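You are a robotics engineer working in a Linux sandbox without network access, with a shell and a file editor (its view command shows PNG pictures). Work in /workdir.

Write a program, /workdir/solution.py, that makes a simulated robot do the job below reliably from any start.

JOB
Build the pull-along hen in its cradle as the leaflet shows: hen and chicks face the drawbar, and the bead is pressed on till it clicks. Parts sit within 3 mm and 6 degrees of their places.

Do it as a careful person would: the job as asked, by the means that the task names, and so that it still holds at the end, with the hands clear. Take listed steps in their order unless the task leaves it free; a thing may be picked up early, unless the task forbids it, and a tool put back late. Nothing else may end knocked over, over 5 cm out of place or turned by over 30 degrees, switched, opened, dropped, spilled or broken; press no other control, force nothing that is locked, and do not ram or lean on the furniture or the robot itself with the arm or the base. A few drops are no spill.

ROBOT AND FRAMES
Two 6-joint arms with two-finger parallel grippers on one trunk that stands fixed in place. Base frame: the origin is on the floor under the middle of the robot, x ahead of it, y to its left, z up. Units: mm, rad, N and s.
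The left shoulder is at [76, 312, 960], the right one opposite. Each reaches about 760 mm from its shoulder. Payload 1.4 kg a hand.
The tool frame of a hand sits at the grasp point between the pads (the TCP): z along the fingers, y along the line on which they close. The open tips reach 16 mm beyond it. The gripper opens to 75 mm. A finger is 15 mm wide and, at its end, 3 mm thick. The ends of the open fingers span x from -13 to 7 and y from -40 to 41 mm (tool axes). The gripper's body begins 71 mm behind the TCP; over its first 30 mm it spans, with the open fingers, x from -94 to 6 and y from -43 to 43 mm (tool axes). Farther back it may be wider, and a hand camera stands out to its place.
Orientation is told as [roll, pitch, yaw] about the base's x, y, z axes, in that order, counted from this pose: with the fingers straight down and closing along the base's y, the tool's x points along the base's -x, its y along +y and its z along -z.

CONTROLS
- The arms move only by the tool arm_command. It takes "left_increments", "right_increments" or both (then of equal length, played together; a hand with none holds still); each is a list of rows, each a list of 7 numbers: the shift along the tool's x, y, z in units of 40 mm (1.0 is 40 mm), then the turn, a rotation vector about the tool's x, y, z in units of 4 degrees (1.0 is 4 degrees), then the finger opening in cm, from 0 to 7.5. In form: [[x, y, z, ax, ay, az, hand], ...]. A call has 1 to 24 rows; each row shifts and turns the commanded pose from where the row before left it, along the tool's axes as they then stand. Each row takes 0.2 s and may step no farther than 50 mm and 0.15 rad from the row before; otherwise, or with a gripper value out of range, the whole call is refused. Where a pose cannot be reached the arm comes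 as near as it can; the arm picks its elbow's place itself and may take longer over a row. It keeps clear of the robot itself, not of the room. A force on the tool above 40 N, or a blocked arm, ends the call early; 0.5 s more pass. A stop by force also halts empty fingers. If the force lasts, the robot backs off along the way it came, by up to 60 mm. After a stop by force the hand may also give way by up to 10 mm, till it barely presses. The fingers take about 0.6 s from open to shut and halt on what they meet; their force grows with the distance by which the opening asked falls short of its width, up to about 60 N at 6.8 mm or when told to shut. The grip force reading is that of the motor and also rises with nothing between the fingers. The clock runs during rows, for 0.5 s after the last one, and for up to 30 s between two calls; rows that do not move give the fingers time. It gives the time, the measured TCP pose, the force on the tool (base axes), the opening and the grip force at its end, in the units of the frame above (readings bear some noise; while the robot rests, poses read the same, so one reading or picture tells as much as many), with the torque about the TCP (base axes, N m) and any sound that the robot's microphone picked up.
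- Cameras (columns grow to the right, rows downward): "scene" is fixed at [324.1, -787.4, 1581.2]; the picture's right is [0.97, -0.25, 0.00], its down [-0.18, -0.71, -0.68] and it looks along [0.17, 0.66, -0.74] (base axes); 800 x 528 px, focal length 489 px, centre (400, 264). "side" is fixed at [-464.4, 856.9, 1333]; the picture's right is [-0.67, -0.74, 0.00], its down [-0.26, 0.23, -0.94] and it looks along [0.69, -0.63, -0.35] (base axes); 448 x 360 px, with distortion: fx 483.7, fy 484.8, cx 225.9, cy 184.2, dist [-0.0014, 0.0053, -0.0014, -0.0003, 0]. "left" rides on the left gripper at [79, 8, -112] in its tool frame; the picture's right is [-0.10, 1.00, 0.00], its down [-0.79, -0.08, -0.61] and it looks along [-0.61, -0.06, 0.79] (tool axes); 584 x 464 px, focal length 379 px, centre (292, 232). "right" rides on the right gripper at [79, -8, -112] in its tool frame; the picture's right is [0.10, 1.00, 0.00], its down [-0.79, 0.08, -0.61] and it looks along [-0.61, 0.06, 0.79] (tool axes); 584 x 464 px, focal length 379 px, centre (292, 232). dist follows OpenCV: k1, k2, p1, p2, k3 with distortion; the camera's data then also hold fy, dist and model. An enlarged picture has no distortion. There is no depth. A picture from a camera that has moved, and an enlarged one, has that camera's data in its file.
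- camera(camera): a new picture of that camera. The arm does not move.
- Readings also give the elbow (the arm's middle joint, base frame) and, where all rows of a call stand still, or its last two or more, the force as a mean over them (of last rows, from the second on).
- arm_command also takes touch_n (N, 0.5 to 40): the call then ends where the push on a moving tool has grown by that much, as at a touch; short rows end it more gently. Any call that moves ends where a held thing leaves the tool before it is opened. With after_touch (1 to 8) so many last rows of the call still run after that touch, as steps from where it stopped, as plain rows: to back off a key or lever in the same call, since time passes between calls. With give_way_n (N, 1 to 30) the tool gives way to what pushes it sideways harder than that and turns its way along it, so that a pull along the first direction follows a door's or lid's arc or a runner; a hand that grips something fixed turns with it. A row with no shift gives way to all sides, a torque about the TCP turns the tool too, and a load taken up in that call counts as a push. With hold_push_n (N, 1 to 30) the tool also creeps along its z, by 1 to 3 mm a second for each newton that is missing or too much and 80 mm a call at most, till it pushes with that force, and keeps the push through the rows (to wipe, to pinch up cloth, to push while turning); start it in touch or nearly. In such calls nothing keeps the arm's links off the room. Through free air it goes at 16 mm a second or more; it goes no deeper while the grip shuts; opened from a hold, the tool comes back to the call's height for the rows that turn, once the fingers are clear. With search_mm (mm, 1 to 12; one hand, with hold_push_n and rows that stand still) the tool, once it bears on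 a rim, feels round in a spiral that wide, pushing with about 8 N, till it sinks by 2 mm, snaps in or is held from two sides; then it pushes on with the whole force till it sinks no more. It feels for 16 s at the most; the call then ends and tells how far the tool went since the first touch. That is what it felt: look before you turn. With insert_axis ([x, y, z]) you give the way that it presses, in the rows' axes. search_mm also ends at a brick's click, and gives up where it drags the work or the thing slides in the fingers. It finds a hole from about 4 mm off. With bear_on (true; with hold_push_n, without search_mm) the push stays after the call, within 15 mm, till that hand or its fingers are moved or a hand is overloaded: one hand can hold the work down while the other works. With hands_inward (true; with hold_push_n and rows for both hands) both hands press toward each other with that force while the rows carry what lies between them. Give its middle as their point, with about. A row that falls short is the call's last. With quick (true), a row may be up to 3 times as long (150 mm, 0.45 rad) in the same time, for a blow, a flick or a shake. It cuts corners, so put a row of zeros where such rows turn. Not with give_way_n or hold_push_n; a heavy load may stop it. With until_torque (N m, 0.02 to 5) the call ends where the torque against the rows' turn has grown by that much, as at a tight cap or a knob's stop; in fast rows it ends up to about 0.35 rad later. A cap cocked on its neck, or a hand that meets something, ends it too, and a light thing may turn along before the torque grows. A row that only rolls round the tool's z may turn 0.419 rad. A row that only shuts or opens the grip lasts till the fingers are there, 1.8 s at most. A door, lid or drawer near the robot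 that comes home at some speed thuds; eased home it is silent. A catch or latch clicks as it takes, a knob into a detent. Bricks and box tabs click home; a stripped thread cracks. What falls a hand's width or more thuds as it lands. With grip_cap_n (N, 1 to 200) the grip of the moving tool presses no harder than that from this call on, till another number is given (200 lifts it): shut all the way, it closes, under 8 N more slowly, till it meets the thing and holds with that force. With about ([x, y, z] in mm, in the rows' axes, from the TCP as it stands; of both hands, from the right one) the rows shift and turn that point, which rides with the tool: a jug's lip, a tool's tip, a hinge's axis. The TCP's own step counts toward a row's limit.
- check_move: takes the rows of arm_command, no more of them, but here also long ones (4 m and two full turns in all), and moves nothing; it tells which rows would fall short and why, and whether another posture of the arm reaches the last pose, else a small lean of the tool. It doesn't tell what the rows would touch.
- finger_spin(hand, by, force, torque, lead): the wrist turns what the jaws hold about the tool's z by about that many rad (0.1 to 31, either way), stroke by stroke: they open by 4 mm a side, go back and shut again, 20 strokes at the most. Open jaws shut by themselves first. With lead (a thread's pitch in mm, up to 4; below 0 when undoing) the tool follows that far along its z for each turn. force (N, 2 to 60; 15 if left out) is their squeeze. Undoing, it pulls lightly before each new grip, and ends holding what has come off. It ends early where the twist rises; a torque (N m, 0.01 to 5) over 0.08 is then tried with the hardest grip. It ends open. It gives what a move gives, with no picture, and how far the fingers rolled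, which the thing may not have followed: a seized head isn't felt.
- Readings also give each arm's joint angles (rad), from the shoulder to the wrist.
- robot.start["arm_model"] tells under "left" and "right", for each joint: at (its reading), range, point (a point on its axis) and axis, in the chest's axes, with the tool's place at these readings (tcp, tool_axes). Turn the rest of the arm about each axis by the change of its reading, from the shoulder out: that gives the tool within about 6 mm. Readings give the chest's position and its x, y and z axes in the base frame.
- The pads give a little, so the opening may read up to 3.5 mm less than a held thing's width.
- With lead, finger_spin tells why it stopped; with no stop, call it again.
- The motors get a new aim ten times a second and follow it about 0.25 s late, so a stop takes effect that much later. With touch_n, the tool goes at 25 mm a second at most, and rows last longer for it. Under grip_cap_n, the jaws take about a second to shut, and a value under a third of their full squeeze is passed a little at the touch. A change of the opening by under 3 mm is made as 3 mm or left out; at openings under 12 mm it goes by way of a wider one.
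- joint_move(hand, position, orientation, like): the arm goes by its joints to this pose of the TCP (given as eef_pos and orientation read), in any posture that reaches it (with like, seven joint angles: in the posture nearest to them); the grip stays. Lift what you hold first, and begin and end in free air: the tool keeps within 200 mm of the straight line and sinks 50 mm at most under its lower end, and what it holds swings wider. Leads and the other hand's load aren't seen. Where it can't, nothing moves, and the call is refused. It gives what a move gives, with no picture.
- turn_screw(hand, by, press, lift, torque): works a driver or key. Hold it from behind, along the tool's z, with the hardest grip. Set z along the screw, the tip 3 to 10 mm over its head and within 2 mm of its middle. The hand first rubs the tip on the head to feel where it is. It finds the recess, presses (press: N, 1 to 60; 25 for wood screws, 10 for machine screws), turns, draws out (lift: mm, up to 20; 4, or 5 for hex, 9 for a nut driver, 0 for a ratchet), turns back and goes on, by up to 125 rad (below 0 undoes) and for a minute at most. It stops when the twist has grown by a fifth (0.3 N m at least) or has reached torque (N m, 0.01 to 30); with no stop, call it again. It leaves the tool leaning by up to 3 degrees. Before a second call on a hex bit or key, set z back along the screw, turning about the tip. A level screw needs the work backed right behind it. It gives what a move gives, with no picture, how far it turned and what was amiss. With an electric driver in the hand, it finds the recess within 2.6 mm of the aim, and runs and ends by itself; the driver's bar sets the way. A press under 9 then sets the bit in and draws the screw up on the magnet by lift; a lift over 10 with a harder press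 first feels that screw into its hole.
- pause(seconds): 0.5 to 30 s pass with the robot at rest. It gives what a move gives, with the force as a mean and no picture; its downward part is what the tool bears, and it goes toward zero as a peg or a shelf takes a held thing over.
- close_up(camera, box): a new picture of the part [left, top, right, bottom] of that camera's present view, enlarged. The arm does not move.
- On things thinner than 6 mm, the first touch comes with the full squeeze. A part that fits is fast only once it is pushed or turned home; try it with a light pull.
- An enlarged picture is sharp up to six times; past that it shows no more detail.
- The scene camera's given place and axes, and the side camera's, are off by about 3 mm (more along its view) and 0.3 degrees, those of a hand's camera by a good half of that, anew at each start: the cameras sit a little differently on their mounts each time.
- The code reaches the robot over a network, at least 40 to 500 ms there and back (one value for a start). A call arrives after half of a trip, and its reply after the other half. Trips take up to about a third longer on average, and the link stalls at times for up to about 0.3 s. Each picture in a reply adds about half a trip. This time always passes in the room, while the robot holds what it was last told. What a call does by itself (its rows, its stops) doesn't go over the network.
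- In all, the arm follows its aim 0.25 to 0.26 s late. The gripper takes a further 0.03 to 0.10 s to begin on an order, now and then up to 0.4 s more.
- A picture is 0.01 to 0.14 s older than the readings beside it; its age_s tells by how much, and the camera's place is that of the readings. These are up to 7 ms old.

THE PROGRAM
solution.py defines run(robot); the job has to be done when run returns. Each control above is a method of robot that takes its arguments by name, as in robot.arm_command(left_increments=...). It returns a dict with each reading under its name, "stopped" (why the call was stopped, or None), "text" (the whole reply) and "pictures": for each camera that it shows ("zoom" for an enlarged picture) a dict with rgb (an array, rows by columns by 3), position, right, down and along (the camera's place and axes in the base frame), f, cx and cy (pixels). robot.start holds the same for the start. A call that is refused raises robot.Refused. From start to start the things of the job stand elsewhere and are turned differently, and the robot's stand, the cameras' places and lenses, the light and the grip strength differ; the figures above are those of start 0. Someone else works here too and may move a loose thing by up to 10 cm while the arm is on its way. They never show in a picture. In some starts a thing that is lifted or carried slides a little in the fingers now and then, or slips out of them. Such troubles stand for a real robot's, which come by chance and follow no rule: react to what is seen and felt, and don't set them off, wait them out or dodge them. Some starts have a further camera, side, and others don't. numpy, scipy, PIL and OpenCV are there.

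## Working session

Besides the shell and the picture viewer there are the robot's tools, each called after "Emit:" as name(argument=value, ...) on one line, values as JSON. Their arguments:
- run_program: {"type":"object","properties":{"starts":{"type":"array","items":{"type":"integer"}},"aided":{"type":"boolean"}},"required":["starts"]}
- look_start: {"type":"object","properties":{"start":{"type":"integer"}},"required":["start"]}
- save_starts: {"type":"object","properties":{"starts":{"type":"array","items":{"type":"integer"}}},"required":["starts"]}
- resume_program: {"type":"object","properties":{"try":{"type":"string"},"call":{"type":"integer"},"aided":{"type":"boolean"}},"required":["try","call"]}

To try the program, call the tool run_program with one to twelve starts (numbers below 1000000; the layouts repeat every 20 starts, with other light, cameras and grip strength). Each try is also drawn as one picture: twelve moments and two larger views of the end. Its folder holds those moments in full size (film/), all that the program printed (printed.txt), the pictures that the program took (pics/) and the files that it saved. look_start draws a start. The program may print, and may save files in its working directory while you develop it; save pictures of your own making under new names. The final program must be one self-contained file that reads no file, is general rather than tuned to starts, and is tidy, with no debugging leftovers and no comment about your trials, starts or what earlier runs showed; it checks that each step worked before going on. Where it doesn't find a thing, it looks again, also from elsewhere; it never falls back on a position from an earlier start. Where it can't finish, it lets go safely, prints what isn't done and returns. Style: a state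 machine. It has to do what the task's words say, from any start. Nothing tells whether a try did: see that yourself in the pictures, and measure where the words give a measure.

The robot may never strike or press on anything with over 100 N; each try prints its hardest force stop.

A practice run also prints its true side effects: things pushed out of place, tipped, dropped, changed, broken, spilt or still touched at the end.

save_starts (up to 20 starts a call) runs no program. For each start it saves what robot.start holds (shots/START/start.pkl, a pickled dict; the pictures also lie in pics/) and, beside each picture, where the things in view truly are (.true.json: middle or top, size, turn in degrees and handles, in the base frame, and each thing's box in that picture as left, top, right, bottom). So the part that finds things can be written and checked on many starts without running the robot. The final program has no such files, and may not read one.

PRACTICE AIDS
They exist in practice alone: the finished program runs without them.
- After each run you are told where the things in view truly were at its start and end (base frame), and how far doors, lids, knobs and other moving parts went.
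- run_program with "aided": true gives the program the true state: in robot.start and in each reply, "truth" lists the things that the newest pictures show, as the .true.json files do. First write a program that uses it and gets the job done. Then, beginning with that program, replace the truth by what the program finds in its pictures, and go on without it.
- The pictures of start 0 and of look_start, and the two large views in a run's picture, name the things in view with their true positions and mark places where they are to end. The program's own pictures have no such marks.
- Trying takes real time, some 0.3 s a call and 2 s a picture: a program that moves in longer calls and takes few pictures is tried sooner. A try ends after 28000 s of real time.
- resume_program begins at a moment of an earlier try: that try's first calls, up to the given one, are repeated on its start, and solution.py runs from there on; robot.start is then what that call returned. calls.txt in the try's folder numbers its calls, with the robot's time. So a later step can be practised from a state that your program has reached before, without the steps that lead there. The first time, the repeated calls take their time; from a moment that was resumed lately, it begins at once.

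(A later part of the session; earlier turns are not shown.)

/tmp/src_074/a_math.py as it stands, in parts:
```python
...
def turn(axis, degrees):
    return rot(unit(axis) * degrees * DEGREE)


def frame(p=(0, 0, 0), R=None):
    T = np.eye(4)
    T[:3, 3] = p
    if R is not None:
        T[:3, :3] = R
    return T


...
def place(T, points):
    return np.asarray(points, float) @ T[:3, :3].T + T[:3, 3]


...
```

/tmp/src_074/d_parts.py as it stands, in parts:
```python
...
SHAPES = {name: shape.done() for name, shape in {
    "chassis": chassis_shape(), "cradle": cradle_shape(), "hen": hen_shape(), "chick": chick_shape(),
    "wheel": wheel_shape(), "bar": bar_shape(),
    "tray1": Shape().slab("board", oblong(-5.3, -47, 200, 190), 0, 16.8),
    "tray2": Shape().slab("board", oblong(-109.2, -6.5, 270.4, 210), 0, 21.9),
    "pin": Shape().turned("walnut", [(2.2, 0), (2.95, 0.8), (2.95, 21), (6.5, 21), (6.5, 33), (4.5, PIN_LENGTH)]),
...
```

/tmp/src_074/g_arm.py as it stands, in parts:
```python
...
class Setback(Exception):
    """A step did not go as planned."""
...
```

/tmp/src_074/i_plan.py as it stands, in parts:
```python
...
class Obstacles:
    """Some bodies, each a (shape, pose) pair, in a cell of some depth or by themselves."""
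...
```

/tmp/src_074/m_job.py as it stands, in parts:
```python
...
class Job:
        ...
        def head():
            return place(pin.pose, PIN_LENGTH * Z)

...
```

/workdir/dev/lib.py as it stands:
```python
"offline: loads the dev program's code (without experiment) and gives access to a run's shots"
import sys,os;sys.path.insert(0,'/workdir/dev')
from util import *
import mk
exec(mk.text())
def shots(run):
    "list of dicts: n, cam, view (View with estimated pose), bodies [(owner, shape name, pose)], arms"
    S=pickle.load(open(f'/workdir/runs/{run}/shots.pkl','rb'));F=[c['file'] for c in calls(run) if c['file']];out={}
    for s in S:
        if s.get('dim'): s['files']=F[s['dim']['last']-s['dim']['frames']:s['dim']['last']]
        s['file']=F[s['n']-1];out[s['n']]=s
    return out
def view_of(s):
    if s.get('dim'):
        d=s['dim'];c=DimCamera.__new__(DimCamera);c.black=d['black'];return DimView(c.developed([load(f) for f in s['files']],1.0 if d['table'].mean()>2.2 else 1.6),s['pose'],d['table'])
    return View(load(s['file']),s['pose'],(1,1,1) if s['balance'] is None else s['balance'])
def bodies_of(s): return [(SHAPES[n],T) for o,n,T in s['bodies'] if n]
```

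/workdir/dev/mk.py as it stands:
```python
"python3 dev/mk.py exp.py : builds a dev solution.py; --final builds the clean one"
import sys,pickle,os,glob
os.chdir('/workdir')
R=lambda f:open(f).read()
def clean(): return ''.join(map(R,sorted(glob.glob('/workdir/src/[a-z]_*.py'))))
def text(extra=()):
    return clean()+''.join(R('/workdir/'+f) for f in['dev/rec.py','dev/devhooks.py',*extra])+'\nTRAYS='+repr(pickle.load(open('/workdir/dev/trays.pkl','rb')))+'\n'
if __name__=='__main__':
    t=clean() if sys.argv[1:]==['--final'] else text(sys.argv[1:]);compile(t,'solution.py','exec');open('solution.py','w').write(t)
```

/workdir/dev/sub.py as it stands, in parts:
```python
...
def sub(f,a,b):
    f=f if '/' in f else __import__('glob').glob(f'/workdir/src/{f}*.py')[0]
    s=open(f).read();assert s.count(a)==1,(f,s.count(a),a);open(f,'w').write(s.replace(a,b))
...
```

```bash
cd /workdir && dev/v 074_start172 1160 1163 "teal" | cut -c1-150; sed -n 1,110p src/m_job.py; sed -n 399,475p src/m_job.py; sed -n 507,552p src/m_job.py; python3 dev/calls.py 074_start172 1135 1150 | cut -c1-220
```

```text
= check 1160 p388
 #389 left teal exp 100 cnt 43 sup 0.45 sure 0.50 det 0.27 d [-0.2 -1.7 -0.5 3.0 -0.3 -0.1] sd [0.8 0.1 0.3] 
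 #390 right teal exp 45 cnt 46 sup 0.87 sure 0.87 det 0.58 d [0.8 0 0 0.1 -1.0 -2.8] sd [0.2 0.8 0.5] 
 #389 left teal exp 100 cnt 33 sup 0.40 sure 0.57 det 0.23 d [1.3 -2.1 1.4 5.4 1.8 -1.9] sd [2.4 0.3 0.3] 
 #390 right teal exp 56 cnt 43 sup 0.75 sure 0.75 det 0.47 d [0.6 0 0 -0.4 -3.7 -0.2] sd [0.1 0.4 0.3] 
 #390 right teal exp 45 cnt 39 sup 0.95 sure 0.95 det 0.41 d [1.9 -0.4 1.6 0.9 -2.4 -0.3] sd [0.2 3.2 0.9] 
 #389 left teal exp 99 cnt 36 sup 0.41 sure 0.55 det 0.25 d [0 -1.9 0.7 5.2 0.4 0] sd [0.4 0.1 0.2] 
 judge teal feather left right GOOD [0.7 0 0.7 0.1 -1.0 -2.8]
= choose 1162 p390
 -> comb right cost 6.1 grip w 37.8 dir [0.6 -0.3 -0.6]
= reach 1162 p390
 SAID heard: thud


# ---------------------------------------------------------------- fitting a part

GRIP_FORCE, PAD_GIVE = 45.0, 1.7
ENTRY, HOME, GENTLE = 4.6, 1.6, 3.0
ON_GRIP = np.array([1.3, 0.7, 1.3])
IN_HAND, SEATED = spread([0.6, 0.3, 0.6], [0.6, 1.5, 0.6]), spread(0.4, 1.0)
ASIDES = 0.9 * np.array([(0, 0), (0, 0), (1, 0), (-1, 0), (0, 1), (0, -1)])
FORCES = (1.5, 3, 5, 8, 12, 17, 22, 27, 32)
SIDEWAYS_FORCE = 12.0


class Fitting:
    """The part in a hand on its way into a seat. Its progress is told in mm short of home."""

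    def __init__(self, cell, part, move):
        self.cell, self.part, self.arm, self.seat = cell, part, move.arm, move.seat
        likeness = nearest_likeness(part.kind, move.pose)
        part.put(self.arm, part.local @ inv(likeness), IN_HAND)
        final, out = move.pose @ inv(likeness), self.seat.local_out
        self.stop, self.lean = final[:3, 3] @ out, final[:3, :3]
        self.hover = self.seat.depth + HOVER
        self.front = out * (part.shape.points @ out).min()
        self.planned_hold, self.force = part.local, 0.0
        self.tries, self.guesses, self.lead = 0, 0, np.zeros(2)
        self.across = np.eye(3)[self.seat.local_out == 0]
        self.observed, self.seen = False, None
        self.backed, self.rest = not self.seat.hold, cell.chassis.local
        self.arm.heard = ""

    def aim(self, short):
        """The tool's pose with the part so far short of home."""
        aside = (ASIDES[self.guesses] + self.lead) @ self.across
        return self.seat.pose @ frame(short * self.seat.local_out + aside, self.lean) @ inv(self.part.local)

    @property
    def tip(self):
        """The end of the part that goes in first, in the tool's frame."""
        return place(self.part.local, self.front)

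    @property
    def mouth(self):
        return place(self.seat.pose, self.front + self.seat.depth * self.seat.local_out)

    @property
    def short(self):
        return self.seat.misfit(self.part.pose)[0]

    @property
    def slid(self):
        mm, degrees = apart(inv(self.planned_hold), inv(self.part.local))
        return mm > 3 or degrees > 7

    @property
    def arrived(self):
        if self.part.kind == "bead":
            return "snap" in self.arm.heard or "click" in self.arm.heard
        if self.stop:
            return self.short < self.stop + 1.5 * (not self.groping)
        return self.short < (0.7 if self.seat is self.seat.whole else 1.5)

    @property
    def groping(self):
        """Whether it is a wing that the hen hides, so that only its sliding freely shows that it is on the pegs."""
        return self.part.kind == "wing" and self.stop > 0 and not self.seen

    def watch(self):
        """Looks at the part and its seat; also with the fixed cameras after a miss, or while a hand's cannot."""
        names, blind = [self.arm.side, self.arm.other.side], not self.cell.cameras[self.arm.side].covers(self.mouth)
        if self.tries or blind or not self.observed or self.arm.other.pressing:
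            names += onlookers(self.cell, self.mouth, [self.part])
        self.part.loosen(IN_HAND / 2)
        if blind:
            self.cell.look(names[:1], [self.part])
        marks = [thing for thing in self.cell.riding_on(self.seat.host)
                 if thing.kind in FEATHERS and self.part.kind in FEATHERS]
        self.seen = self.cell.look(names, [*stack(self.seat.host), *marks, self.part], self.mouth)[-1]
        if self.seen is False and not self.arrived:
            raise Missing(self.part)

    def settle(self, short, within):
        """Brings the part so far short of home, and within so many mm of its line."""
        self.arm.settle(self.aim(short), within + 2 * np.abs(self.seat.local_out), self.tip, self.seat.pose[:3, :3])

    def advance(self, step, force):
        """Pushes the part on, and tells how far it went."""
        before, self.force = self.short, force
        self.arm.press(self.aim(max(before - step, self.stop - 0.8)), -force * self.seat.out, self.tip, pace=2.5)
        self.seat.host.jostle()
        return before - self.short

    def note_miss(self):
        """Aims against the way the part went astray or, if the pictures show none, a little to one side."""
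        astray = self.across @ place(inv(self.seat.pose), self.part.pose[:3, 3]) - ASIDES[self.guesses]
        self.tries += 1
        if np.linalg.norm(astray) > 1:
            self.lead = np.clip(self.lead - 0.4 * astray, -1, 1)
        else:
            self.guesses += 1

    def ease(self):
        """Lets a chassis that has been tipped sink back, so that it does not fling the part off when that is let go."""
        chassis = self.cell.chassis
        for _ in range(3):
            if apart(self.rest, chassis.local)[1] > 1:
                self.arm.go(chassis.parent.pose @ self.rest @ inv(chassis.pose) @ self.arm.pose, pace=2.5, pressing=True)
                chassis.loosen(chassis.wander)
                self.cell.look([*self.cell.arms], stack(self.seat.host), self.mouth)

    def approach(self):
        """Brings the part before its seat, with the other hand's camera watching."""
        cell, arm = self.cell, self.move.arm
        fitting = self.fitting = Fitting(cell, self.part, self.move)
        self.attempt = arm, fitting.aim(fitting.stop)
        travel(cell, arm, fitting.aim(fitting.hover), short=20)
        own = unit(cell.cameras[arm.side].pose[:3, 3] - fitting.mouth)
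        fitting.observed = post_observer(cell, arm.other, fitting.mouth, [self.part, fitting.seat.host],
                                         [own, fitting.seat.out + 0.5 * own],
                                         work=[fitting.aim(fitting.hover), fitting.aim(fitting.stop)])
        fitting.watch()
        if fitting.slid:
            return State.ROUTE
        travel(cell, arm, fitting.aim(fitting.hover))
        return State.LINE_UP

    def line_up(self):
        """Corrects the hand until the pictures agree that the part is before the seat."""
        fitting = self.fitting
        arm, seat = fitting.arm, fitting.seat
        for _ in range(3):
            aim = fitting.aim(fitting.hover)
            fitting.settle(fitting.hover, 1.5)
            fitting.watch()
            if fitting.slid:
                return State.ROUTE
            if strides(aim, fitting.aim(fitting.hover)) < 2.5:
                break
        if not fitting.backed and hold_down(self.cell, arm.other, seat.hold, [arm.pose, fitting.aim(fitting.stop)]):
            fitting.backed = True
            fitting.watch()
        return State.ENTER

    def enter(self):
        """Puts the part in by the first few mm, or draws it back to try a little to one side.

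        A seat that leans away at the first touch is followed once.
        """
        fitting = self.fitting
        arm, seat = fitting.arm, fitting.seat
        arm.escape, start = (ENTRY + HOVER) * seat.out, seat.depth + 2.5
        arm.go(fitting.aim(start), pace=4)
        for _ in range(2):
            fitting.settle(start, 0.65)
            mouth = fitting.mouth
            fitting.advance(fitting.short - seat.depth + ENTRY, 2.0 * abs(seat.hold))
            fitting.watch()
            if seat.entered(self.part.pose):
                return State.PUSH
            if (mouth - fitting.mouth) @ seat.out < 2 or fitting.slid:
                break
            start = fitting.short
        fitting.note_miss()
        arm.get_clear()
        self.part.loosen(SLID / 4)
        if fitting.tries == 3:
            self.cell.recalibrate()
        if fitting.tries == len(ASIDES):
            raise Setback(f"the {seat.kind} does not go in")
        return State.LINE_UP

    def push(self):
        """Pushes no harder than it takes to bring the part home."""
        fitting = self.fitting
        most = GENTLE if not fitting.backed else FORCES[-1] if fitting.seat.local_out[2] else SIDEWAYS_FORCE
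        for force in (force for force in FORCES if force <= most):
            while not fitting.arrived and fitting.advance(4.0, force) > 1.2:
                pass
            if fitting.arrived:
                fitting.watch()
                if fitting.arrived or fitting.slid:
                    break
            if fitting.groping and self.setbacks[self.seat] < MOST_SETBACKS / 2:
                fitting.arm.get_clear()
                raise Setback("the wing does not slide onto its pegs")
        return State.CONFIRM if fitting.groping and self.setbacks[self.seat] < MOST_SETBACKS / 2 else State.RELEASE

    def judge(self, seat, names):
        """Looks how the part in a seat sits; None if the pictures do not tell."""
        seen = self.cell.look(names, stack(seat.part), seat.middle, max(WINDOW, seat.part.shape.radius + 15))[-1]
        if not seen:
            return None if seen is None else Verdict.GONE
        short, aside, degrees = seat.misfit(seat.part.pose)
        loose = 3 if seat.clicked or seat is not seat.whole else np.interp(self.setbacks[seat], (2, 5), (1, 1.3))
        excess, doubt = short - loose * HOME, doubt_between(seat.part, seat.host, seat.pose)
        depth_doubt, turn_doubt = (np.sqrt(seat.local_out @ doubt[k:k + 3, k:k + 3] @ seat.local_out) for k in (0, 3))
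        if depth_doubt > max(0.6, abs(excess) / 1.5) or seat.kind in FEATHERS and turn_doubt > 1.5 * DEGREE:
            return None
        return Verdict.GOOD if excess < 0 and aside < 2.2 * loose and degrees < 4.5 * loose else Verdict.AMISS

    def views_of(self, seat):
        """Cameras that may show the part in a seat, the handiest first."""
        cell = self.cell
        yield [*cell.arms]
        yield onlookers(cell, seat.middle, [seat.part])
        for arm in cell.arms.values():
            arm.get_clear()
        for arm in sorted(cell.arms.values(), key=lambda arm: np.linalg.norm(arm.chain.foot - seat.middle)):
            if post_observer(cell, arm, seat.middle, [seat.part], [seat.out]):
                yield [arm.side]

    def check(self):
        """Sees how the part sits now that it has been let go; a bad finding takes a second opinion."""
        seat, fitting, self.fitting = self.part.seat, self.fitting, None
        if fitting and seat is self.seat and seat.kind in PRESSED_BY and seat.misfit(self.part.pose)[0] > HOME:
            return PRESSED_BY[seat.kind]
        verdicts = []
        for names in self.views_of(seat):
            verdicts += filter(None, [self.judge(seat, names)])
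            if Verdict.GOOD in verdicts or verdicts.count(Verdict.AMISS) > 1:
                break
        for arm in self.cell.arms.values():
            arm.get_clear()
        if Verdict.GOOD in verdicts or not verdicts:
            seat.done = seat is seat.whole
            return State.CHOOSE
        if self.locked(seat) and seat.kind != "bar":
            self.setbacks[seat] = MOST_SETBACKS
        elif Verdict.AMISS not in verdicts:
            raise Missing(self.part)
        raise Setback(f"the {seat.name} does not sit well")

    def locked(self, seat):
1135 close_up left pic 386
1136 enter teal fea r 4 sum [7.2 0.7 6. ] [-0.4  0.1  0.8] op 0.0 -> [553.3 -48.6 933.2] F [8.  0.8 1.6] gap 9.4 
1137 enter teal fea r 3 sum [-4.2 -0.7 -5.8] [ 0.5  0.  -0.5] op 0.0 -> [553.4 -50.8 940.9] F [-9.1 -0.8 -1.9] gap 9.4 
1138 enter teal fea r 3 sum [5.1 0.  5.6] [-0.4  0.1  0.5] op 0.0 -> [552.9 -49.4 931.6] F [9.1 2.  1. ] gap 9.4 
1139 enter teal fea r 2 sum [-1.6  0.4 -2.7] [-0.1  0.1  0.1] op 0.0 -> [551.9 -51.  934.8] F [10.1  0.7  1. ] gap 9.4 
1140 enter teal fea r 2 sum [-1.4 -0.7  0.7] [ 0.  -0.1 -0.5] op 0.0 -> [553.5 -50.3 937.4] F [-0.6 -0.3 -0.3] gap 9.4 
1141 enter teal fea r 3 sum [ 3.  -1.4  2.3] [ 0.5 -0.3 -0.4] op 0.0 -> [553.9 -50.  930.2] F [9.4 1.2 0.1] gap 9.4 
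1142 close_up right pic 387
1143 close_up left pic 388
1144 push teal feat r 7 sum [11.5  0.8  5.3] [-0.1  1.6  1. ] op 0.0 -> [557.2 -48.2 931.9] F [-5.5 -2.8  5.6] gap 9.4 
1145 push teal feat r 3 sum [ 2.3  2.  -2.2] [-0.2  1.1  0.5] op 0.0 -> [556.  -48.5 932. ] F [ 4.1 -1.1  8. ] gap 9.4 
1146 push teal feat r 4 sum [5.3 2.1 1.3] [-0.2  1.3  0.8] op 0.0 -> [555.4 -48.6 931.1] F [ 3.1 -1.1 10.7] gap 9.4 
1147 push teal feat r 4 sum [ 6.6  0.3 -0.1] [0.2 1.8 0.7] op 0.0 -> [555.1 -48.4 930.6] F [-2.3 -1.  10.4] gap 9.4 
1148 push teal feat r 7 sum [12.3  3.1  1.7] [-0.3  2.7  1.6] op 0.0 -> [556.8 -48.9 928.8] F [-1.4 -1.2 15. ] gap 9.4 
1149 push teal feat r 7 sum [13.9  2.2  1.6] [-0.1  3.2  1.4] op 0.0 -> [556.6 -49.3 927.1] F [-5.  -1.  19.4] gap 9.4 
1150 push teal feat r 7 sum [13.5  2.1  1.1] [-0.1  3.3  1.2] op 0.0 -> [555.9 -50.9 924.1] F [ 1.   0.3 24.6] gap 9.4 
```

```bash
cd /workdir && grep -n "def entered" -B8 -A5 src/*.py | cut -d- -f3- ; python3 - <<'EOF'
import glob,re,collections
import numpy as np
out=[];N=0
for r in sorted(glob.glob('runs/06[456]_*')+glob.glob('runs/07[14]_*')):
    L=open(r+'/log.txt').read().split('\n== ')
    for i,b in enumerate(L):
        if b.startswith('push'):
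            N+=1
            A=[(float(f),np.array(v.split(),float)) for f,v in re.findall(r'advance F ([\d.]+) -> \[([^\]]*)\]',b)]
            W=re.findall(r'watch \[([^\]]*)\]',L[i-1])
            if not A or not W: continue
            w=np.array(W[-1].split(),float);head=b.split('\n')[0]
            ax=0 if ('wheel' in head or 'wing' in head) else 2
            sh=np.array([abs(v[ax]) for f,v in A]);side=np.array([np.linalg.norm(np.delete(v[:3],ax)) for f,v in A])
            if sh.max()>abs(w[ax])+1 or side.max()>3.2:
                nxt=' '.join(x.split()[0] for x in L[i+1:i+5])
                print(r[5:],head[5:45],'entered at',round(abs(w[ax]),1),'short',sh.round(0)[:8],'side',side.round(0)[:8],'F',A[-1][0],nxt)
print(N)
EOF
```

```text
        leans = [(np.eye(3), 0.0)]
        if leaning:
            leans += [(turn(side * axis, 2.5), 2.5) for axis in ((Y, Z) if self.kind == "wing" else (X, Y, Z))
                      for side in (1, -1)]
        found = [(shifted(self.pose @ frame(R=lean), self.out * short) @ likeness, 2 * np.sqrt(short) + cost)
                 for short in self.shorts for lean, cost in leans for likeness in likenesses(self.kind)]
        return map(np.array, zip(*found))

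src/j_route.py:61:    def entered(self, pose):
        short, aside, _ = self.misfit(pose)
        return short < self.depth - 2.2 and aside < 2.5

    def misfit(self, pose):
        """How far a part at some pose is short of this seat and beside it (mm), and turned (degrees)."""
064_start124 [rear left linchpin] call 435 pic 151 cp entered at 16.6 short [14. 13. 14. 12. 12. 10.  8.  8.] side [2. 3. 4. 4. 4. 4. 3. 3.] F 17.0 release check choose reach
064_start125 [rear right linchpin] call 267 pic 90 cp entered at 16.9 short [14. 13. 13. 12. 10.  9.] side [1. 1. 3. 3. 4. 3.] F 12.0 release check tamp check
064_start126 [rear right linchpin] call 258 pic 85 cp entered at 16.4 short [15. 14. 14. 13. 12. 12. 10.  9.] side [1. 1. 3. 3. 3. 3. 3. 3.] F 17.0 release check tamp check
064_start126 [rear left linchpin] call 333 pic 102 cp entered at 16.8 short [15. 15. 14. 13. 11. 10.  7.  5.] side [2. 3. 4. 4. 4. 4. 3. 3.] F 17.0 release check choose reach
064_start128 [rear left linchpin] call 445 pic 145 cp entered at 16.5 short [14. 13. 11. 11.  7.  6.  5.  2.] side [0. 2. 3. 2. 2. 2. 2. 1.] F 12.0 release check choose reach
064_start133 [front left wheel] call 233 pic 83 cpu 4 entered at 40.8 short [36. 31. 27. 23. 19. 15. 12.  7.] side [2. 4. 2. 1. 1. 2. 2. 1.] F 1.5 release check choose reach
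064_start133 [rear left linchpin] call 362 pic 117 cp entered at 16.4 short [13. 12. 12. 11. 11. 10.  8.  8.] side [2. 3. 4. 4. 4. 4. 4. 4.] F 17.0 release check choose reach
064_start133 [front right linchpin] call 427 pic 131  entered at 14.8 short [13. 12. 11. 10.  9.  6.] side [1. 2. 2. 3. 3. 3.] F 8.0 release check tamp check
064_start134 [rear right linchpin] call 393 pic 146 c entered at 17.3 short [15. 14. 14. 14. 12. 12. 10.  9.] side [0. 2. 3. 3. 3. 4. 2. 3.] F 27.0 recover release check tamp
064_start134 [rear left linchpin] call 481 pic 170 cp entered at 16.6 short [15. 14. 14. 14. 12. 12.  9.  7.] side [2. 3. 4. 4. 3. 3. 2. 2.] F 17.0 release check choose reach
064_start135 [rear left linchpin] call 342 pic 111 cp entered at 16.4 short [14. 13. 12. 11. 10.  8.  6.  5.] side [1. 3. 3. 4. 3. 3. 3. 3.] F 17.0 release check choose reach
064_start135 [comb] call 1010 pic 332 cpu 205 entered at 8.4 short [2. 1.] side [4. 1.] F 1.5 release check choose reach
065_start136 [rear right linchpin] call 297 pic 104 c entered at 16.7 short [14. 13. 13. 13. 12.  9.] side [1. 2. 4. 4. 4. 2.] F 12.0 release check tamp check
065_start137 [rear left linchpin] call 392 pic 127 cp entered at 16.8 short [15. 14. 14. 13. 12.  9.  7.  5.] side [2. 2. 4. 4. 3. 2. 2. 2.] F 17.0 release check choose reach
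065_start137 [blue feather] call 824 pic 250 cpu 129 entered at 10.0 short [1. 0.] side [3. 1.] F 1.5 release check choose reach
065_start138 [rear right linchpin] call 311 pic 105 c entered at 16.9 short [15. 13. 13. 12. 13. 11. 10. 10.] side [1. 1. 1. 2. 3. 3. 2. 2.] F 17.0 release check tamp check
065_start138 [blue feather] call 916 pic 287 cpu 172 entered at 10.4 short [3. 1.] side [4. 1.] F 1.5 release check choose reach
065_start139 [front right wheel] call 176 pic 65 cpu  entered at 28.8 short [28. 17. 10.  2.  6.] side [2. 5. 1. 1. 2.] F 3.0 release check choose reach
065_start141 [rear left linchpin] call 338 pic 109 cp entered at 16.8 short [14. 13. 12. 11. 11.  8.  7.  6.] side [2. 2. 2. 2. 3. 3. 2. 3.] F 12.0 release check tamp check
065_start142 [blue feather] call 852 pic 268 cpu 144 entered at 11.3 short [3. 2.] side [3. 1.] F 1.5 release check choose reach
065_start143 [blue feather] call 767 pic 240 cpu 143 entered at 8.9 short [0.] side [3.] F 1.5 release check choose reach
065_start144 [rear left linchpin] call 371 pic 124 cp entered at 16.4 short [14. 13. 13. 11. 11.  9.  8.  6.] side [2. 3. 3. 3. 3. 3. 3. 3.] F 12.0 release check choose reach
065_start145 [rear right linchpin] call 295 pic 106 c entered at 16.8 short [15. 14. 13. 14. 12. 12. 11.  8.] side [0. 1. 3. 4. 4. 4. 4. 3.] F 17.0 release check tamp check
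065_start146 [rear left linchpin] call 339 pic 107 cp entered at 17.0 short [15. 14. 13. 12. 11. 10.  9.  7.] side [1. 2. 3. 4. 3. 3. 3. 3.] F 17.0 release check choose reach
065_start147 [rear left linchpin] call 320 pic 112 cp entered at 16.9 short [14. 13. 13. 13. 12. 11.  9.  7.] side [1. 2. 3. 4. 4. 4. 3. 3.] F 17.0 release check choose reach
066_start149 [rear left linchpin] call 378 pic 129 cp entered at 16.6 short [15. 15. 15. 15. 15. 13. 11. 10.] side [2. 2. 3. 4. 3. 2. 3. 3.] F 22.0 release check choose reach
066_start151 [rear left linchpin] call 412 pic 136 cp entered at 16.3 short [15. 15. 14. 13. 12. 10.  8.  7.] side [2. 3. 3. 3. 3. 3. 4. 3.] F 17.0 release check choose reach
066_start153 [rear right linchpin] call 268 pic 91 cp entered at 16.6 short [14. 14. 14. 12. 12. 10. 10.  7.] side [1. 2. 2. 2. 2. 3. 4. 2.] F 12.0 release check tamp check
066_start153 [rear left linchpin] call 344 pic 108 cp entered at 17.0 short [15. 13. 13. 13. 13. 11. 10.  9.] side [2. 3. 4. 5. 5. 5. 5. 5.] F 17.0 release check choose reach
066_start154 [rear left linchpin] call 400 pic 135 cp entered at 16.4 short [15. 14. 14. 13. 12. 11.  8.  7.] side [2. 2. 4. 4. 3. 4. 3. 3.] F 22.0 release check choose reach
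066_start154 [bead] call 621 pic 193 cpu 88 entered at 0.0 short [1. 1. 1. 0. 1. 1. 2. 2.] side [1. 1. 1. 0. 1. 1. 3. 3.] F 32.0 release recover choose reach
066_start154 [bead] call 649 pic 197 cpu 89 entered at 0.3 short [0. 0. 0. 0. 0. 0. 1. 1.] side [1. 1. 1. 1. 1. 1. 0. 0.] F 32.0 release recover choose reach
066_start154 [bead] call 697 pic 205 cpu 94 entered at 0.4 short [3. 4. 5. 6. 6. 4. 4. 0.] side [1. 1. 1. 1. 1. 2. 2. 3.] F 32.0 release recover choose reach
066_start154 [bead] call 760 pic 213 cpu 99 entered at 0.7 short [0. 1. 1. 0. 0. 0. 1. 3.] side [1. 0. 1. 1. 0. 0. 1. 1.] F 32.0 release recover finish
066_start156 [rear right wheel] call 43 pic 20 cpu 18 entered at 28.9 short [28. 28. 28. 15.  1.] side [1. 1. 1. 4. 4.] F 8.0 release check choose reach
066_start156 [rear right linchpin] call 291 pic 103 c entered at 16.7 short [14. 14. 14. 14. 12. 12. 10. 10.] side [2. 2. 3. 3. 3. 4. 3. 3.] F 17.0 release check tamp check
066_start157 [rear left linchpin] call 368 pic 119 cp entered at 17.0 short [15. 13. 13. 12. 11. 10.  8.  5.] side [1. 2. 3. 3. 3. 3. 3. 3.] F 12.0 release check choose reach
066_start159 [rear right linchpin] call 307 pic 116 c entered at 17.6 short [14. 12. 12. 11. 10.  7.  4.] side [2. 2. 2. 3. 4. 3. 2.] F 12.0 release check tamp check
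066_start159 [rear left linchpin] call 377 pic 134 cp entered at 16.8 short [14. 12. 11. 10. 10.  9.  5.  3.] side [1. 2. 2. 4. 4. 4. 3. 3.] F 22.0 release check choose reach
071_start160 [blue feather] call 780 pic 246 cpu 153 entered at 9.6 short [1. 1.] side [3. 0.] F 1.5 release check choose reach
071_start161 [rear left linchpin] call 344 pic 110 cp entered at 16.8 short [15. 15. 14. 13. 11. 11. 11.  7.] side [2. 2. 3. 3. 4. 4. 3. 2.] F 22.0 release check choose reach
071_start161 [front right linchpin] call 400 pic 124  entered at 15.0 short [13. 11. 10. 10. 10.  6.  4.] side [0. 1. 1. 2. 3. 3. 3.] F 8.0 release check tamp check
071_start162 [blue feather] call 863 pic 269 cpu 165 entered at 11.2 short [3. 1.] side [4. 1.] F 1.5 release check choose reach
071_start163 [blue feather] call 851 pic 278 cpu 181 entered at 11.3 short [3. 2.] side [4. 2.] F 1.5 release check choose reach
071_start164 [rear right linchpin] call 341 pic 116 c entered at 18.6 short [17. 17. 17. 18. 18. 18. 16. 16.] side [3. 4. 4. 5. 5. 5. 4. 4.] F 22.0 release check tamp check
071_start164 [rear left linchpin] call 413 pic 132 cp entered at 16.4 short [14. 13. 13. 12. 11.  9.  8.  7.] side [2. 3. 4. 4. 3. 4. 3. 3.] F 17.0 release check choose reach
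071_start166 [front right wheel] call 176 pic 66 cpu  entered at 29.2 short [28. 28. 28. 28. 16.  7.  3.] side [1. 2. 2. 2. 5. 3. 3.] F 8.0 release check choose reach
071_start166 [rear left linchpin] call 382 pic 124 cp entered at 16.9 short [15. 15. 14. 14. 13. 11. 10.  5.] side [2. 3. 3. 4. 4. 4. 4. 2.] F 27.0 release check choose reach
071_start167 [rear left linchpin] call 340 pic 113 cp entered at 16.1 short [13. 11. 10.  9.  9.  9.  8.  7.] side [1. 1. 2. 3. 4. 5. 5. 4.] F 22.0 release check choose reach
071_start169 [rear right linchpin] call 423 pic 153 c entered at 16.6 short [14. 14. 14. 13. 13. 11.  9.] side [1. 4. 4. 4. 4. 4. 4.] F 12.0 release check tamp check
071_start169 [blue feather] call 921 pic 295 cpu 179 entered at 9.8 short [0.] side [4.] F 1.5 release check choose reach
071_start170 [rear left linchpin] call 320 pic 109 cp entered at 16.2 short [14. 12. 11. 11. 11. 10.  7.  5.] side [1. 1. 3. 4. 4. 4. 3. 3.] F 17.0 release check choose reach
074_start101 [rear right linchpin] call 922 pic 116 c entered at 16.0 short [14. 13. 14. 12. 12. 11.  7.] side [1. 1. 2. 3. 3. 4. 3.] F 12.0 release check tamp check
074_start101 [rear left linchpin] call 1086 pic 133 c entered at 16.4 short [14. 13. 12. 11.  9.  8.  7.  6.] side [1. 3. 4. 4. 4. 4. 4. 4.] F 17.0 release check choose reach
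074_start101 [front right linchpin] call 1194 pic 144 entered at 16.4 short [14. 13. 11. 11. 11.  8.] side [1. 2. 3. 4. 4. 4.] F 8.0 release check tamp check
074_start101 [blue feather] call 2350 pic 283 cpu 194 entered at 9.0 short [0.] side [4.] F 1.5 release check choose reach
074_start171 [rear left wheel] call 1289 pic 112 cpu  entered at 41.1 short [36. 29. 23. 19. 14.  9.  4.  0.] side [2. 3. 1. 2. 1. 2. 1. 2.] F 3.0 release check choose reach
074_start171 [front left wheel] call 1787 pic 155 cpu entered at 41.3 short [40. 39. 39. 28. 21. 13.  5.  0.] side [1. 2. 2. 5. 3. 3. 2. 2.] F 8.0 release check recover choose
074_start172 [teal feather] call 1143 pic 388 cpu 201 entered at 11.8 short [14. 15. 15. 16. 15. 16. 15. 10.] side [5. 4. 3. 3. 5. 6. 5. 5.] F 32.0 release check choose reach
074_start173 [rear left linchpin] call 325 pic 107 cp entered at 16.3 short [14. 13. 12. 12. 11.  9.  8.  5.] side [2. 3. 4. 4. 4. 4. 4. 2.] F 27.0 release check choose reach
074_start174 [front left wheel] call 220 pic 83 cpu 5 entered at 39.6 short [35. 29. 25. 19. 15. 11.  5.  1.] side [2. 4. 1. 2. 1. 2. 1. 1.] F 1.5 release check recover choose
074_start174 [rear left linchpin] call 381 pic 134 cp entered at 16.8 short [15. 15. 14. 14. 13. 11.  9.  6.] side [1. 2. 3. 4. 3. 3. 3. 2.] F 17.0 release check choose reach
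074_start174 [bead] call 604 pic 195 cpu 97 entered at 4.7 short [3. 3. 3. 3. 3. 2.] side [3. 3. 2. 2. 2. 2.] F 12.0 release check choose reach
074_start174 [left wing] call 794 pic 257 cpu 142 entered at 12.1 short [9. 9. 9. 8. 6. 6. 5.] side [2. 2. 2. 4. 3. 4. 4.] F 12.0 release check squeeze check
074_start175 [rear left linchpin] call 445 pic 151 cp entered at 17.0 short [14. 14. 13. 13. 12. 11.  9.  8.] side [1. 3. 4. 4. 5. 4. 4. 4.] F 22.0 release check choose reach
074_start176 [rear right linchpin] call 288 pic 103 c entered at 16.6 short [15. 14. 14. 14. 12. 12. 10.  8.] side [1. 2. 3. 4. 4. 4. 2. 2.] F 17.0 release check tamp check
074_start21 [rear right wheel] call 4581 pic 357 cpu entered at 39.5 short [35. 34. 29. 26. 25. 23. 23. 22.] side [0. 2. 2. 3. 3. 2. 3. 2.] F 12.0 release check recover choose
074_start33 [rear left linchpin] call 1655 pic 124 c entered at 16.3 short [14. 13. 11. 11. 10.  6.  2.  1.] side [3. 4. 4. 4. 4. 4. 3. 3.] F 12.0 release check choose reach
074_start66 [rear left linchpin] call 1649 pic 211 c entered at 16.4 short [13. 11. 11. 11. 11. 10.  9.  9.] side [1. 3. 4. 4. 4. 4. 4. 4.] F 27.0 release check choose reach
074_start66 [comb] call 4043 pic 478 cpu 435 entered at 7.5 short [1. 1. 1. 0.] side [1. 3. 3. 3.] F 5.0 release check choose reach
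1141
```

```bash
cd /workdir/dev && python3 - <<'EOF'
from sub import *
sub('m_','''                pass
            if fitting.arrived:
''','''                pass
            if fitting.short > fitting.seat.depth:
                raise Setback(f"the {self.part.kind} has come off its seat")
            if fitting.arrived:
''')
EOF
cd /workdir; grep -n '"bead"' src/j_route.py src/d_parts.py | head; dev/v 074_start112 3580 3700 "bar" | cut -c1-150;  python3 dev/calls.py 074_start112 3610 3620 | grep -v "camera\|close_up" | cut -c1-220; python3 dev/calls.py 074_start112 3650 3660 | grep -v "camera\|close_up"| cut -c1-220; grep -n "met something" -B22 -A3 src/g_arm.py
```

```text
src/j_route.py:88:        Seat("bead", "bead", chassis, (0, POST, 10.1), Z, 10),
src/j_route.py:121:    for kind in ("bar", "bead"):
src/d_parts.py:129:    "bead": Shape().turned(["dark", "beech"] + ["bead"] * 8,
= choose 3600 p220
 -> drawbar left cost 36.7 grip w 25.3 dir [0.3 -0.1 -0.9]
= reach 3600 p220
= grasp 3619 p221
 #222 left bar exp 27 cnt 21 sup 0.78 sure 0.78 det 0.52 d [-0.1 -0.3 -0.1 0 0 0] sd [0.2 0.3 0.4] 
GRASP: the left hand has met something
= recover 3639 p222
= choose 3641 p222
 -> drawbar left cost 38.8 grip w 25.3 dir [0.3 -0.1 -0.9]
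= reach 3641 p222
 #223 left bar exp 23 cnt 16 sup 0.70 sure 0.70 det 0.56 d [0 -0.1 0 0 0 0] sd [0.3 0.3 0.4] 
 #223 left bar exp 23 cnt 17 sup 0.71 sure 0.71 det 0.64 d [-4.0 -1.4 -1.6 -1.8 -3.6 -0.9] sd [1.3 1.6 2.3] 
= grasp 3658 p223
 #224 left bar exp 25 cnt 19 sup 0.70 sure 0.70 det 0.38 d [-0.1 -0.5 -0.4 0 0 0] sd [0.3 0.4 0.4] 
 #224 left bar exp 25 cnt 19 sup 0.68 sure 0.68 det 0.50 d [0 -0.6 -0.2 3.6 0.5 -1.5] sd [1.5 1.6 2.3] 
GRASP: the left hand has met something
= recover 3677 p224
= choose 3679 p224
 -> drawbar left cost 40.6 grip w 25.3 dir [0.1 0 -0.9]
= reach 3679 p224
 #225 left bar exp 23 cnt 19 sup 0.83 sure 0.83 det 0.46 d [-0.1 0 0 0 0 0] sd [0.3 0.3 0.4] 
= grasp 3696 p225
 #226 left bar exp 22 cnt 14 sup 0.61 sure 0.61 det 0.47 d [0 -0.3 -0.1 0 0 0] sd [0.5 0.2 0.5] 
 #226 left bar exp 22 cnt 22 sup 0.96 sure 0.96 det 0.71 d [-2.7 0.4 -0.2 6.8 -0.4 0.7] sd [1. 0.8 2.7] 
 #227 left bar exp 24 cnt 17 sup 0.71 sure 0.71 det 0.65 d [-0.1 -0.2 -1.5 0 -0.9 0.3] sd [0.9 0.8 2.1] 
 #227 left bar exp 24 cnt 24 sup 0.50 sure 0.50 det 0.40 d [-0.9 -1.5 2.4 1.5 -2.7 0.6] sd [0.3 0.8 1.5] 
GRASP: the left hand has met something
3619 reach drawbar l 3 sum [35.4 20.9 11.6] [1.9 5.7 5.2] op 35.3 -> [545.3 211.3 789.9] F [0.4 0.8 0.3] gap 35.6 
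3620 grasp drawbar l 3 sum [-4.8 -0.9  7.9] [-0.5 -1.1 -0.1] op 35.3 -> [551.5 208.  784.7] F [0.6 0.4 1.2] gap 35.6 
3658 reach drawbar l 2 sum [-0.2 -3.2 17. ] [ 0.7 -0.8  0.1] op 35.3 -> [544.2 210.1 785.2] F [-4.3  1.2  1. ] gap 35.6 
3659 grasp drawbar l 3 sum [1.6 0.6 6.6] [-0.5  0.5  0. ] op 35.3 -> [546.  209.7 778.7] F [-6.   0.1  3.3] gap 35.6 
135-        for first in range(0, len(steps), 24):
136-            self._send(steps[first:first + 24])
137-        self.aim = nudged(here, share * offset(self.chain.tool(postures[-1]), self.read))
138-        self.pressing = pressing
139-        self._bend(np.zeros(6), 3.0 * pressing)
140-
141-    def go(self, *poses, **how):
142-        """Moves in straight lines, taking up the play of the first joint."""
143-        headings = np.diff([self.q[0] - self.play] + [self.solve(T)[0][0] for T in poses])
144-        plays = np.clip(2 * headings, -JOINT_PLAY, JOINT_PLAY)
145-        self.drive([self.reading_for(T, play) for T, play in zip(poses, plays)], **how)
146-
147-    def miss(self, T, point=(0, 0, 0)):
148-        """How far a point on the tool is from where it would be at T."""
149-        return place(self.pose, point) - place(T, point)
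150-
151-    def settle(self, T, within, point=(0, 0, 0), axes=None):
152-        """Goes to a pose until it lands near enough along some axes, asking less each time."""
153-        axes = T[:3, :3] if axes is None else axes
154-        for slack in np.linspace(1, 3.5, 10):
155-            if self.force > self.idle_force + BLOCKED:
156-                self.pressing = True
157:                raise Setback(f"the {self.side} hand has met something")
158-            if np.linalg.norm(self.miss(T, point) @ axes / within) < slack and apart(self.pose, T)[1] < 1.2 * slack:
159-                return
160-            self.go(T, pace=5)
```

```bash
cd /workdir; for s in 21 112; do grep -m1 "found" runs/074_start$s/log.txt | sed 's/np.float64//g' | cut -c1-400;  grep "^    #.* bar .*wide" runs/074_start$s/log.txt | awk '{print $1,$2,"exp",$5,"cnt",$7,"sup",$9,"sure",$11,"det",$13}' | sort -k8 -n -r | head -4; done; dev/v 074_start21 0 4700 | cut -c1-150 | head -60;  grep "^    #.* bead .*wide" runs/074_start21/log.txt | awk '{print $1,$2,"exp",$5,"cnt",$7,"sup",$9,"sure",$11,"det",$13}' | sort -k8 -n -r | head -8
```

```text
   found [('cradle', [546.9, -97.6, 796.7], (0.2)), ('tray1', [575.4, 277.9, 739.9], (5.0)), ('tray2', [655.2, -404.3, 739.9], (2.2)), 'bar MISSING', 'bead MISSING']
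#157 scene exp 22 cnt 14 sup 1.00 sure 1.00 det 0.86
#54 right exp 62 cnt 9 sup 0.90 sure 0.90 det 0.63
#122 left exp 33 cnt 31 sup 0.89 sure 0.89 det 0.74
#55 right exp 64 cnt 50 sup 0.82 sure 0.82 det 0.67
   found [('cradle', [546.1, -98.6, 796.7], (0.2)), ('tray1', [643.1, 319.6, 740.1], (-13.4)), ('tray2', [608.2, -509.2, 739.9], (-25.4)), ('bar', [524.5, 215.1, 740.0], (-104.3)), 'bead MISSING']
#47 right exp 69 cnt 55 sup 0.83 sure 0.83 det 0.68
#25 left exp 53 cnt 39 sup 0.83 sure 0.83 det 0.47
#47 right exp 74 cnt 55 sup 0.80 sure 0.80 det 0.67
#47 right exp 74 cnt 55 sup 0.79 sure 0.79 det 0.71
= survey 0 p0
 found [('cradle', [546.9, -97.6, 796.7], np.float64(0.2)), ('tray1', [575.4, 277.9, 739.9], np.float64(5.0)), ('tray2', [655.2, -404.3, 739.9], np.fl
= choose 806 p60
= search 806 p60
TRUE STUDY bar [546. -36. 791.] pic 83 -> [547. -14. 762.] up [0 0 -1.] sure 0.5 rival 0.5 cpu 9
TRUE STUDY bar [522. -296. 779.] pic 88 -> [549. -288. 753.] up [0.2 0.2 -0.9] sure 0.4 rival 0.8 cpu 11
TRUE STUDY bar [514. -116. 763.] pic 108 -> [516. -99. 767.] up [0.6 0.3 -0.6] sure 0.4 rival 0.7 cpu 9
TRUE STUDY bar [502. -268. 763.] pic 113 -> [546. -290. 764.] up [-0.2 0 0.9] sure 0.6 rival 0.7 cpu 9
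TRUE STUDY bar [518. -36. 763.] pic 133 -> [515. -12. 758.] up [-0.5 -0.4 -0.6] sure 0.1 rival 0.6 cpu 9
TRUE STUDY bar [814. -76. 775.] pic 138 None cpu 5
TRUE STUDY bar [602. 140. 783.] pic 162 -> [628. 146. 780.] up [-0.3 -0.8 0.3] sure 0.3 rival 0.9 cpu 11
TRUE STUDY bar [522. 108. 767.] pic 167 -> [534. 112. 754.] up [-0.3 0.2 0.8] sure 0 rival 0.9 cpu 9
TRUE STUDY bar [558. -296. 767.] pic 187 -> [538. -299. 757.] up [-0.8 0 -0.4] sure 0.2 rival 0.7 cpu 8
TRUE STUDY bar [642. -364. 775.] pic 192 -> [676. -398. 786.] up [0.9 -0.4 -0.1] sure 0 rival -inf cpu 4
= choose 2411 p192
= search 2411 p192
TRUE STUDY bead [486. -256. 751.] pic 211 -> [485. -247. 748.] up [0 0 1.] sure 0.7 rival 0.8 cpu 19
TRUE STUDY bead [502. -216. 751.] pic 216 -> [485. -235. 747.] up [0.1 0.9 0] sure 0.2 rival 0.7 cpu 19
TRUE STUDY bead [490. -76. 751.] pic 235 -> [495. -83. 756.] up [-1. 0 0] sure -0.1 rival 1.7 cpu 17
TRUE STUDY bead [490. -108. 751.] pic 240 -> [493. -118. 750.] up [-0.9 0 -0.1] sure 0.6 rival 0 cpu 18
TRUE STUDY bead [506. -528. 751.] pic 259 -> [502. -531. 748.] up [-1. 0 0] sure 0.4 rival 0.8 cpu 13
TRUE STUDY bead [398. -468. 751.] pic 264 -> [393. -462. 747.] up [0.9 0 0] sure 0.3 rival 0.9 cpu 20
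TRUE STUDY bead [622. -116. 751.] pic 279 -> [626. -125. 749.] up [-0.9 0 0.1] sure 0.1 rival 0.9 cpu 18
TRUE STUDY bead [630. -144. 751.] pic 283 -> [629. -140. 748.] up [-0.6 0 0.7] sure 0.2 rival 0.8 cpu 19
TRUE STUDY bead [410. 232. 751.] pic 299 -> [412. 227. 756.] up [0 0 1.] sure 0.5 rival 0.5 cpu 17
TRUE STUDY bead [338. 232. 751.] pic 304 -> [343. 244. 751.] up [0.2 -0.9 0] sure 0 rival 7.6 cpu 16
= choose 3758 p304
 -> rear right wheel left cost 10.3 grip w 55.8 dir [0.5 0 -0.8]
= reach 3758 p304
REACH: the tray1 is not where it was
= recover 3772 p305
= search 3772 p305
= choose 3798 p307
 -> rear right wheel left cost 10.3 grip w 55.8 dir [0.5 0 -0.8]
= reach 3798 p307
= grasp 3813 p308
 in hand [1.9 0.1 1.6 0.8 0 -0.3] gap 53.6 width 55.8
= route 3844 p310
 -> rear right wheel left cost 9.6 put rear left wheel PERCH [0 0 0 -36. 0 0]
= approach 3844 p310
 watch [-42.4 6.4 20.5 0.1 0.4 -0.3] hold [-0.1 0 0 -0.2 0.1 0] ch [-10.2 -0.3 -0.1]
= line_up 3876 p312
 watch [-35.1 -0.2 1.2 -0.3 -0.2 0.1] hold [0 0 0 -0.4 0 0] ch [-10.3 -0.3 -0.1]
= enter 3904 p314
 advance F 0 -> [-31.8 0.1 -0.9 0 0 -0.1] read [-4.9 4.6 1.9]
 watch [-29.5 0.4 -0.2 -0.2 0 -0.3] hold [0 0 0 -0.7 0.1 -0.2] ch [-8.9 -0.4 0]
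= line_up 3939 p316
 watch [-34.1 0.5 0 -0.5 -0.3 0.1] hold [-0.1 0 0 -1. 0 -0.3] ch [-9.1 -0.7 0]
= enter 3968 p318
 advance F 0 -> [-32.7 -1.6 -0.9 0 0 -0.3] read [-5.6 5.2 1.4]
 watch [-29.7 -1.5 -0.5 -0.4 0 -0.2] hold [-0.1 0 0 -1.4 0 -0.2] ch [-9.6 -0.5 0]
= line_up 4000 p320
 watch [-35.2 1.1 0 -0.7 0.1 0] hold [0 0 0 -2.1 0 -0.1] ch [-9.9 -0.6 0]
= enter 4029 p322
 advance F 0 -> [-32.5 -1.1 -1.0 0 0 -0.2] read [-5. 5.2 0.6]
 watch [-29.8 -1.0 0.3 0 0 -0.3] hold [0 0 0 -2.3 0.1 -0.1] ch [-9.7 -0.5 0]
= line_up 4111 p328
 watch [-36.3 1.4 0 -0.2 -0.2 0] hold [-0.4 0 0 -2.6 0 -0.1] ch [-9.7 -0.5 0]
= enter 4140 p330
 advance F 0 -> [-31.0 0.3 -0.5 -0.1 0 0.1] read [-4.8 4.1 0.5]
#291 scene exp 36 cnt 30 sup 0.86 sure 0.86 det 0.85
#291 scene exp 36 cnt 30 sup 0.86 sure 0.86 det 0.85
#291 scene exp 33 cnt 30 sup 0.86 sure 0.86 det 0.85
#221 right exp 55 cnt 44 sup 0.80 sure 0.80 det 0.72
#15 left exp 64 cnt 54 sup 0.77 sure 0.77 det 0.71
#15 left exp 69 cnt 53 sup 0.75 sure 0.75 det 0.69
#221 right exp 54 cnt 36 sup 0.73 sure 0.73 det 0.72
#221 right exp 54 cnt 36 sup 0.73 sure 0.73 det 0.72
```

```bash
cd /workdir/dev; grep -n "def room_in_cell" -A10 ../src/*.py | cut -d- -f3-; grep -n "LEAFLET_FRONT =\|LEAFLET_FRONT,.*=\|, LEAFLET_FRONT.* =" ../src/*.py; python3 - <<'EOF'
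from lib import *
def share(kind,P,T):
    o=Obstacles([(SHAPES['tray1'],T)]);d=o.fine.query(place(P,SHAPES[kind].sparse))[0];return [(d<r).mean().round(2) for r in(2,3,4)],len(d)
F=lambda x,y,a:frame([x,y,740],turn(Z,a))
print(share('bar',F(524.5,215.1,-104.3),F(643.1,319.6,-13.4)))
print(share('bar',F(547.7,156.2,69.1),F(618.6,285.9,-25.7)))
p=SHAPES['tray1'].points;print(p.min(0),p.max(0));b=SHAPES['bar'].points;print(b.min(0),b.max(0))
for e in(0,3):
  print(share('bar',F(p[:,0].min()-12.6+e,0,0),F(0,0,0)),share('bead',F(p[:,0].min()-11+e,0,0),F(0,0,0)))
EOF
```

```text
../src/i_plan.py:63:def room_in_cell(balls, depth):
    """The room above the table and before the leaflet, which leans somewhere beyond that depth."""
    x, y, z, radius = np.moveaxis(balls, -1, 0)
    leaflet = np.maximum(depth + 0.3 * (z - TABLE) - x, np.maximum(y - 110, -320 - y))
    return np.minimum(z - TABLE, leaflet) - radius


def room_at_trunk(balls):
    return (np.maximum(balls[..., 0] - TRUNK_FRONT, balls[..., 2] - TRUNK_TOP) - balls[..., 3]).min(-1)


../src/i_plan.py:5:TIP, LEAFLET_FRONT, BULK_ROOM = 16.0, 672.0, 36.0
([np.float64(0.52), np.float64(0.57), np.float64(0.6)], 169)
([np.float64(0.18), np.float64(0.21), np.float64(0.26)], 169)
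[-105.3 -142.     0. ] [94.7 48.  16.8]
[-13.9 -15.6   0. ] [13.9 54.1  9.9]
([np.float64(0.07), np.float64(0.12), np.float64(0.21)], 169) ([np.float64(0.12), np.float64(0.13), np.float64(0.14)], 76)
([np.float64(0.16), np.float64(0.18), np.float64(0.21)], 169) ([np.float64(0.13), np.float64(0.16), np.float64(0.17)], 76)
```

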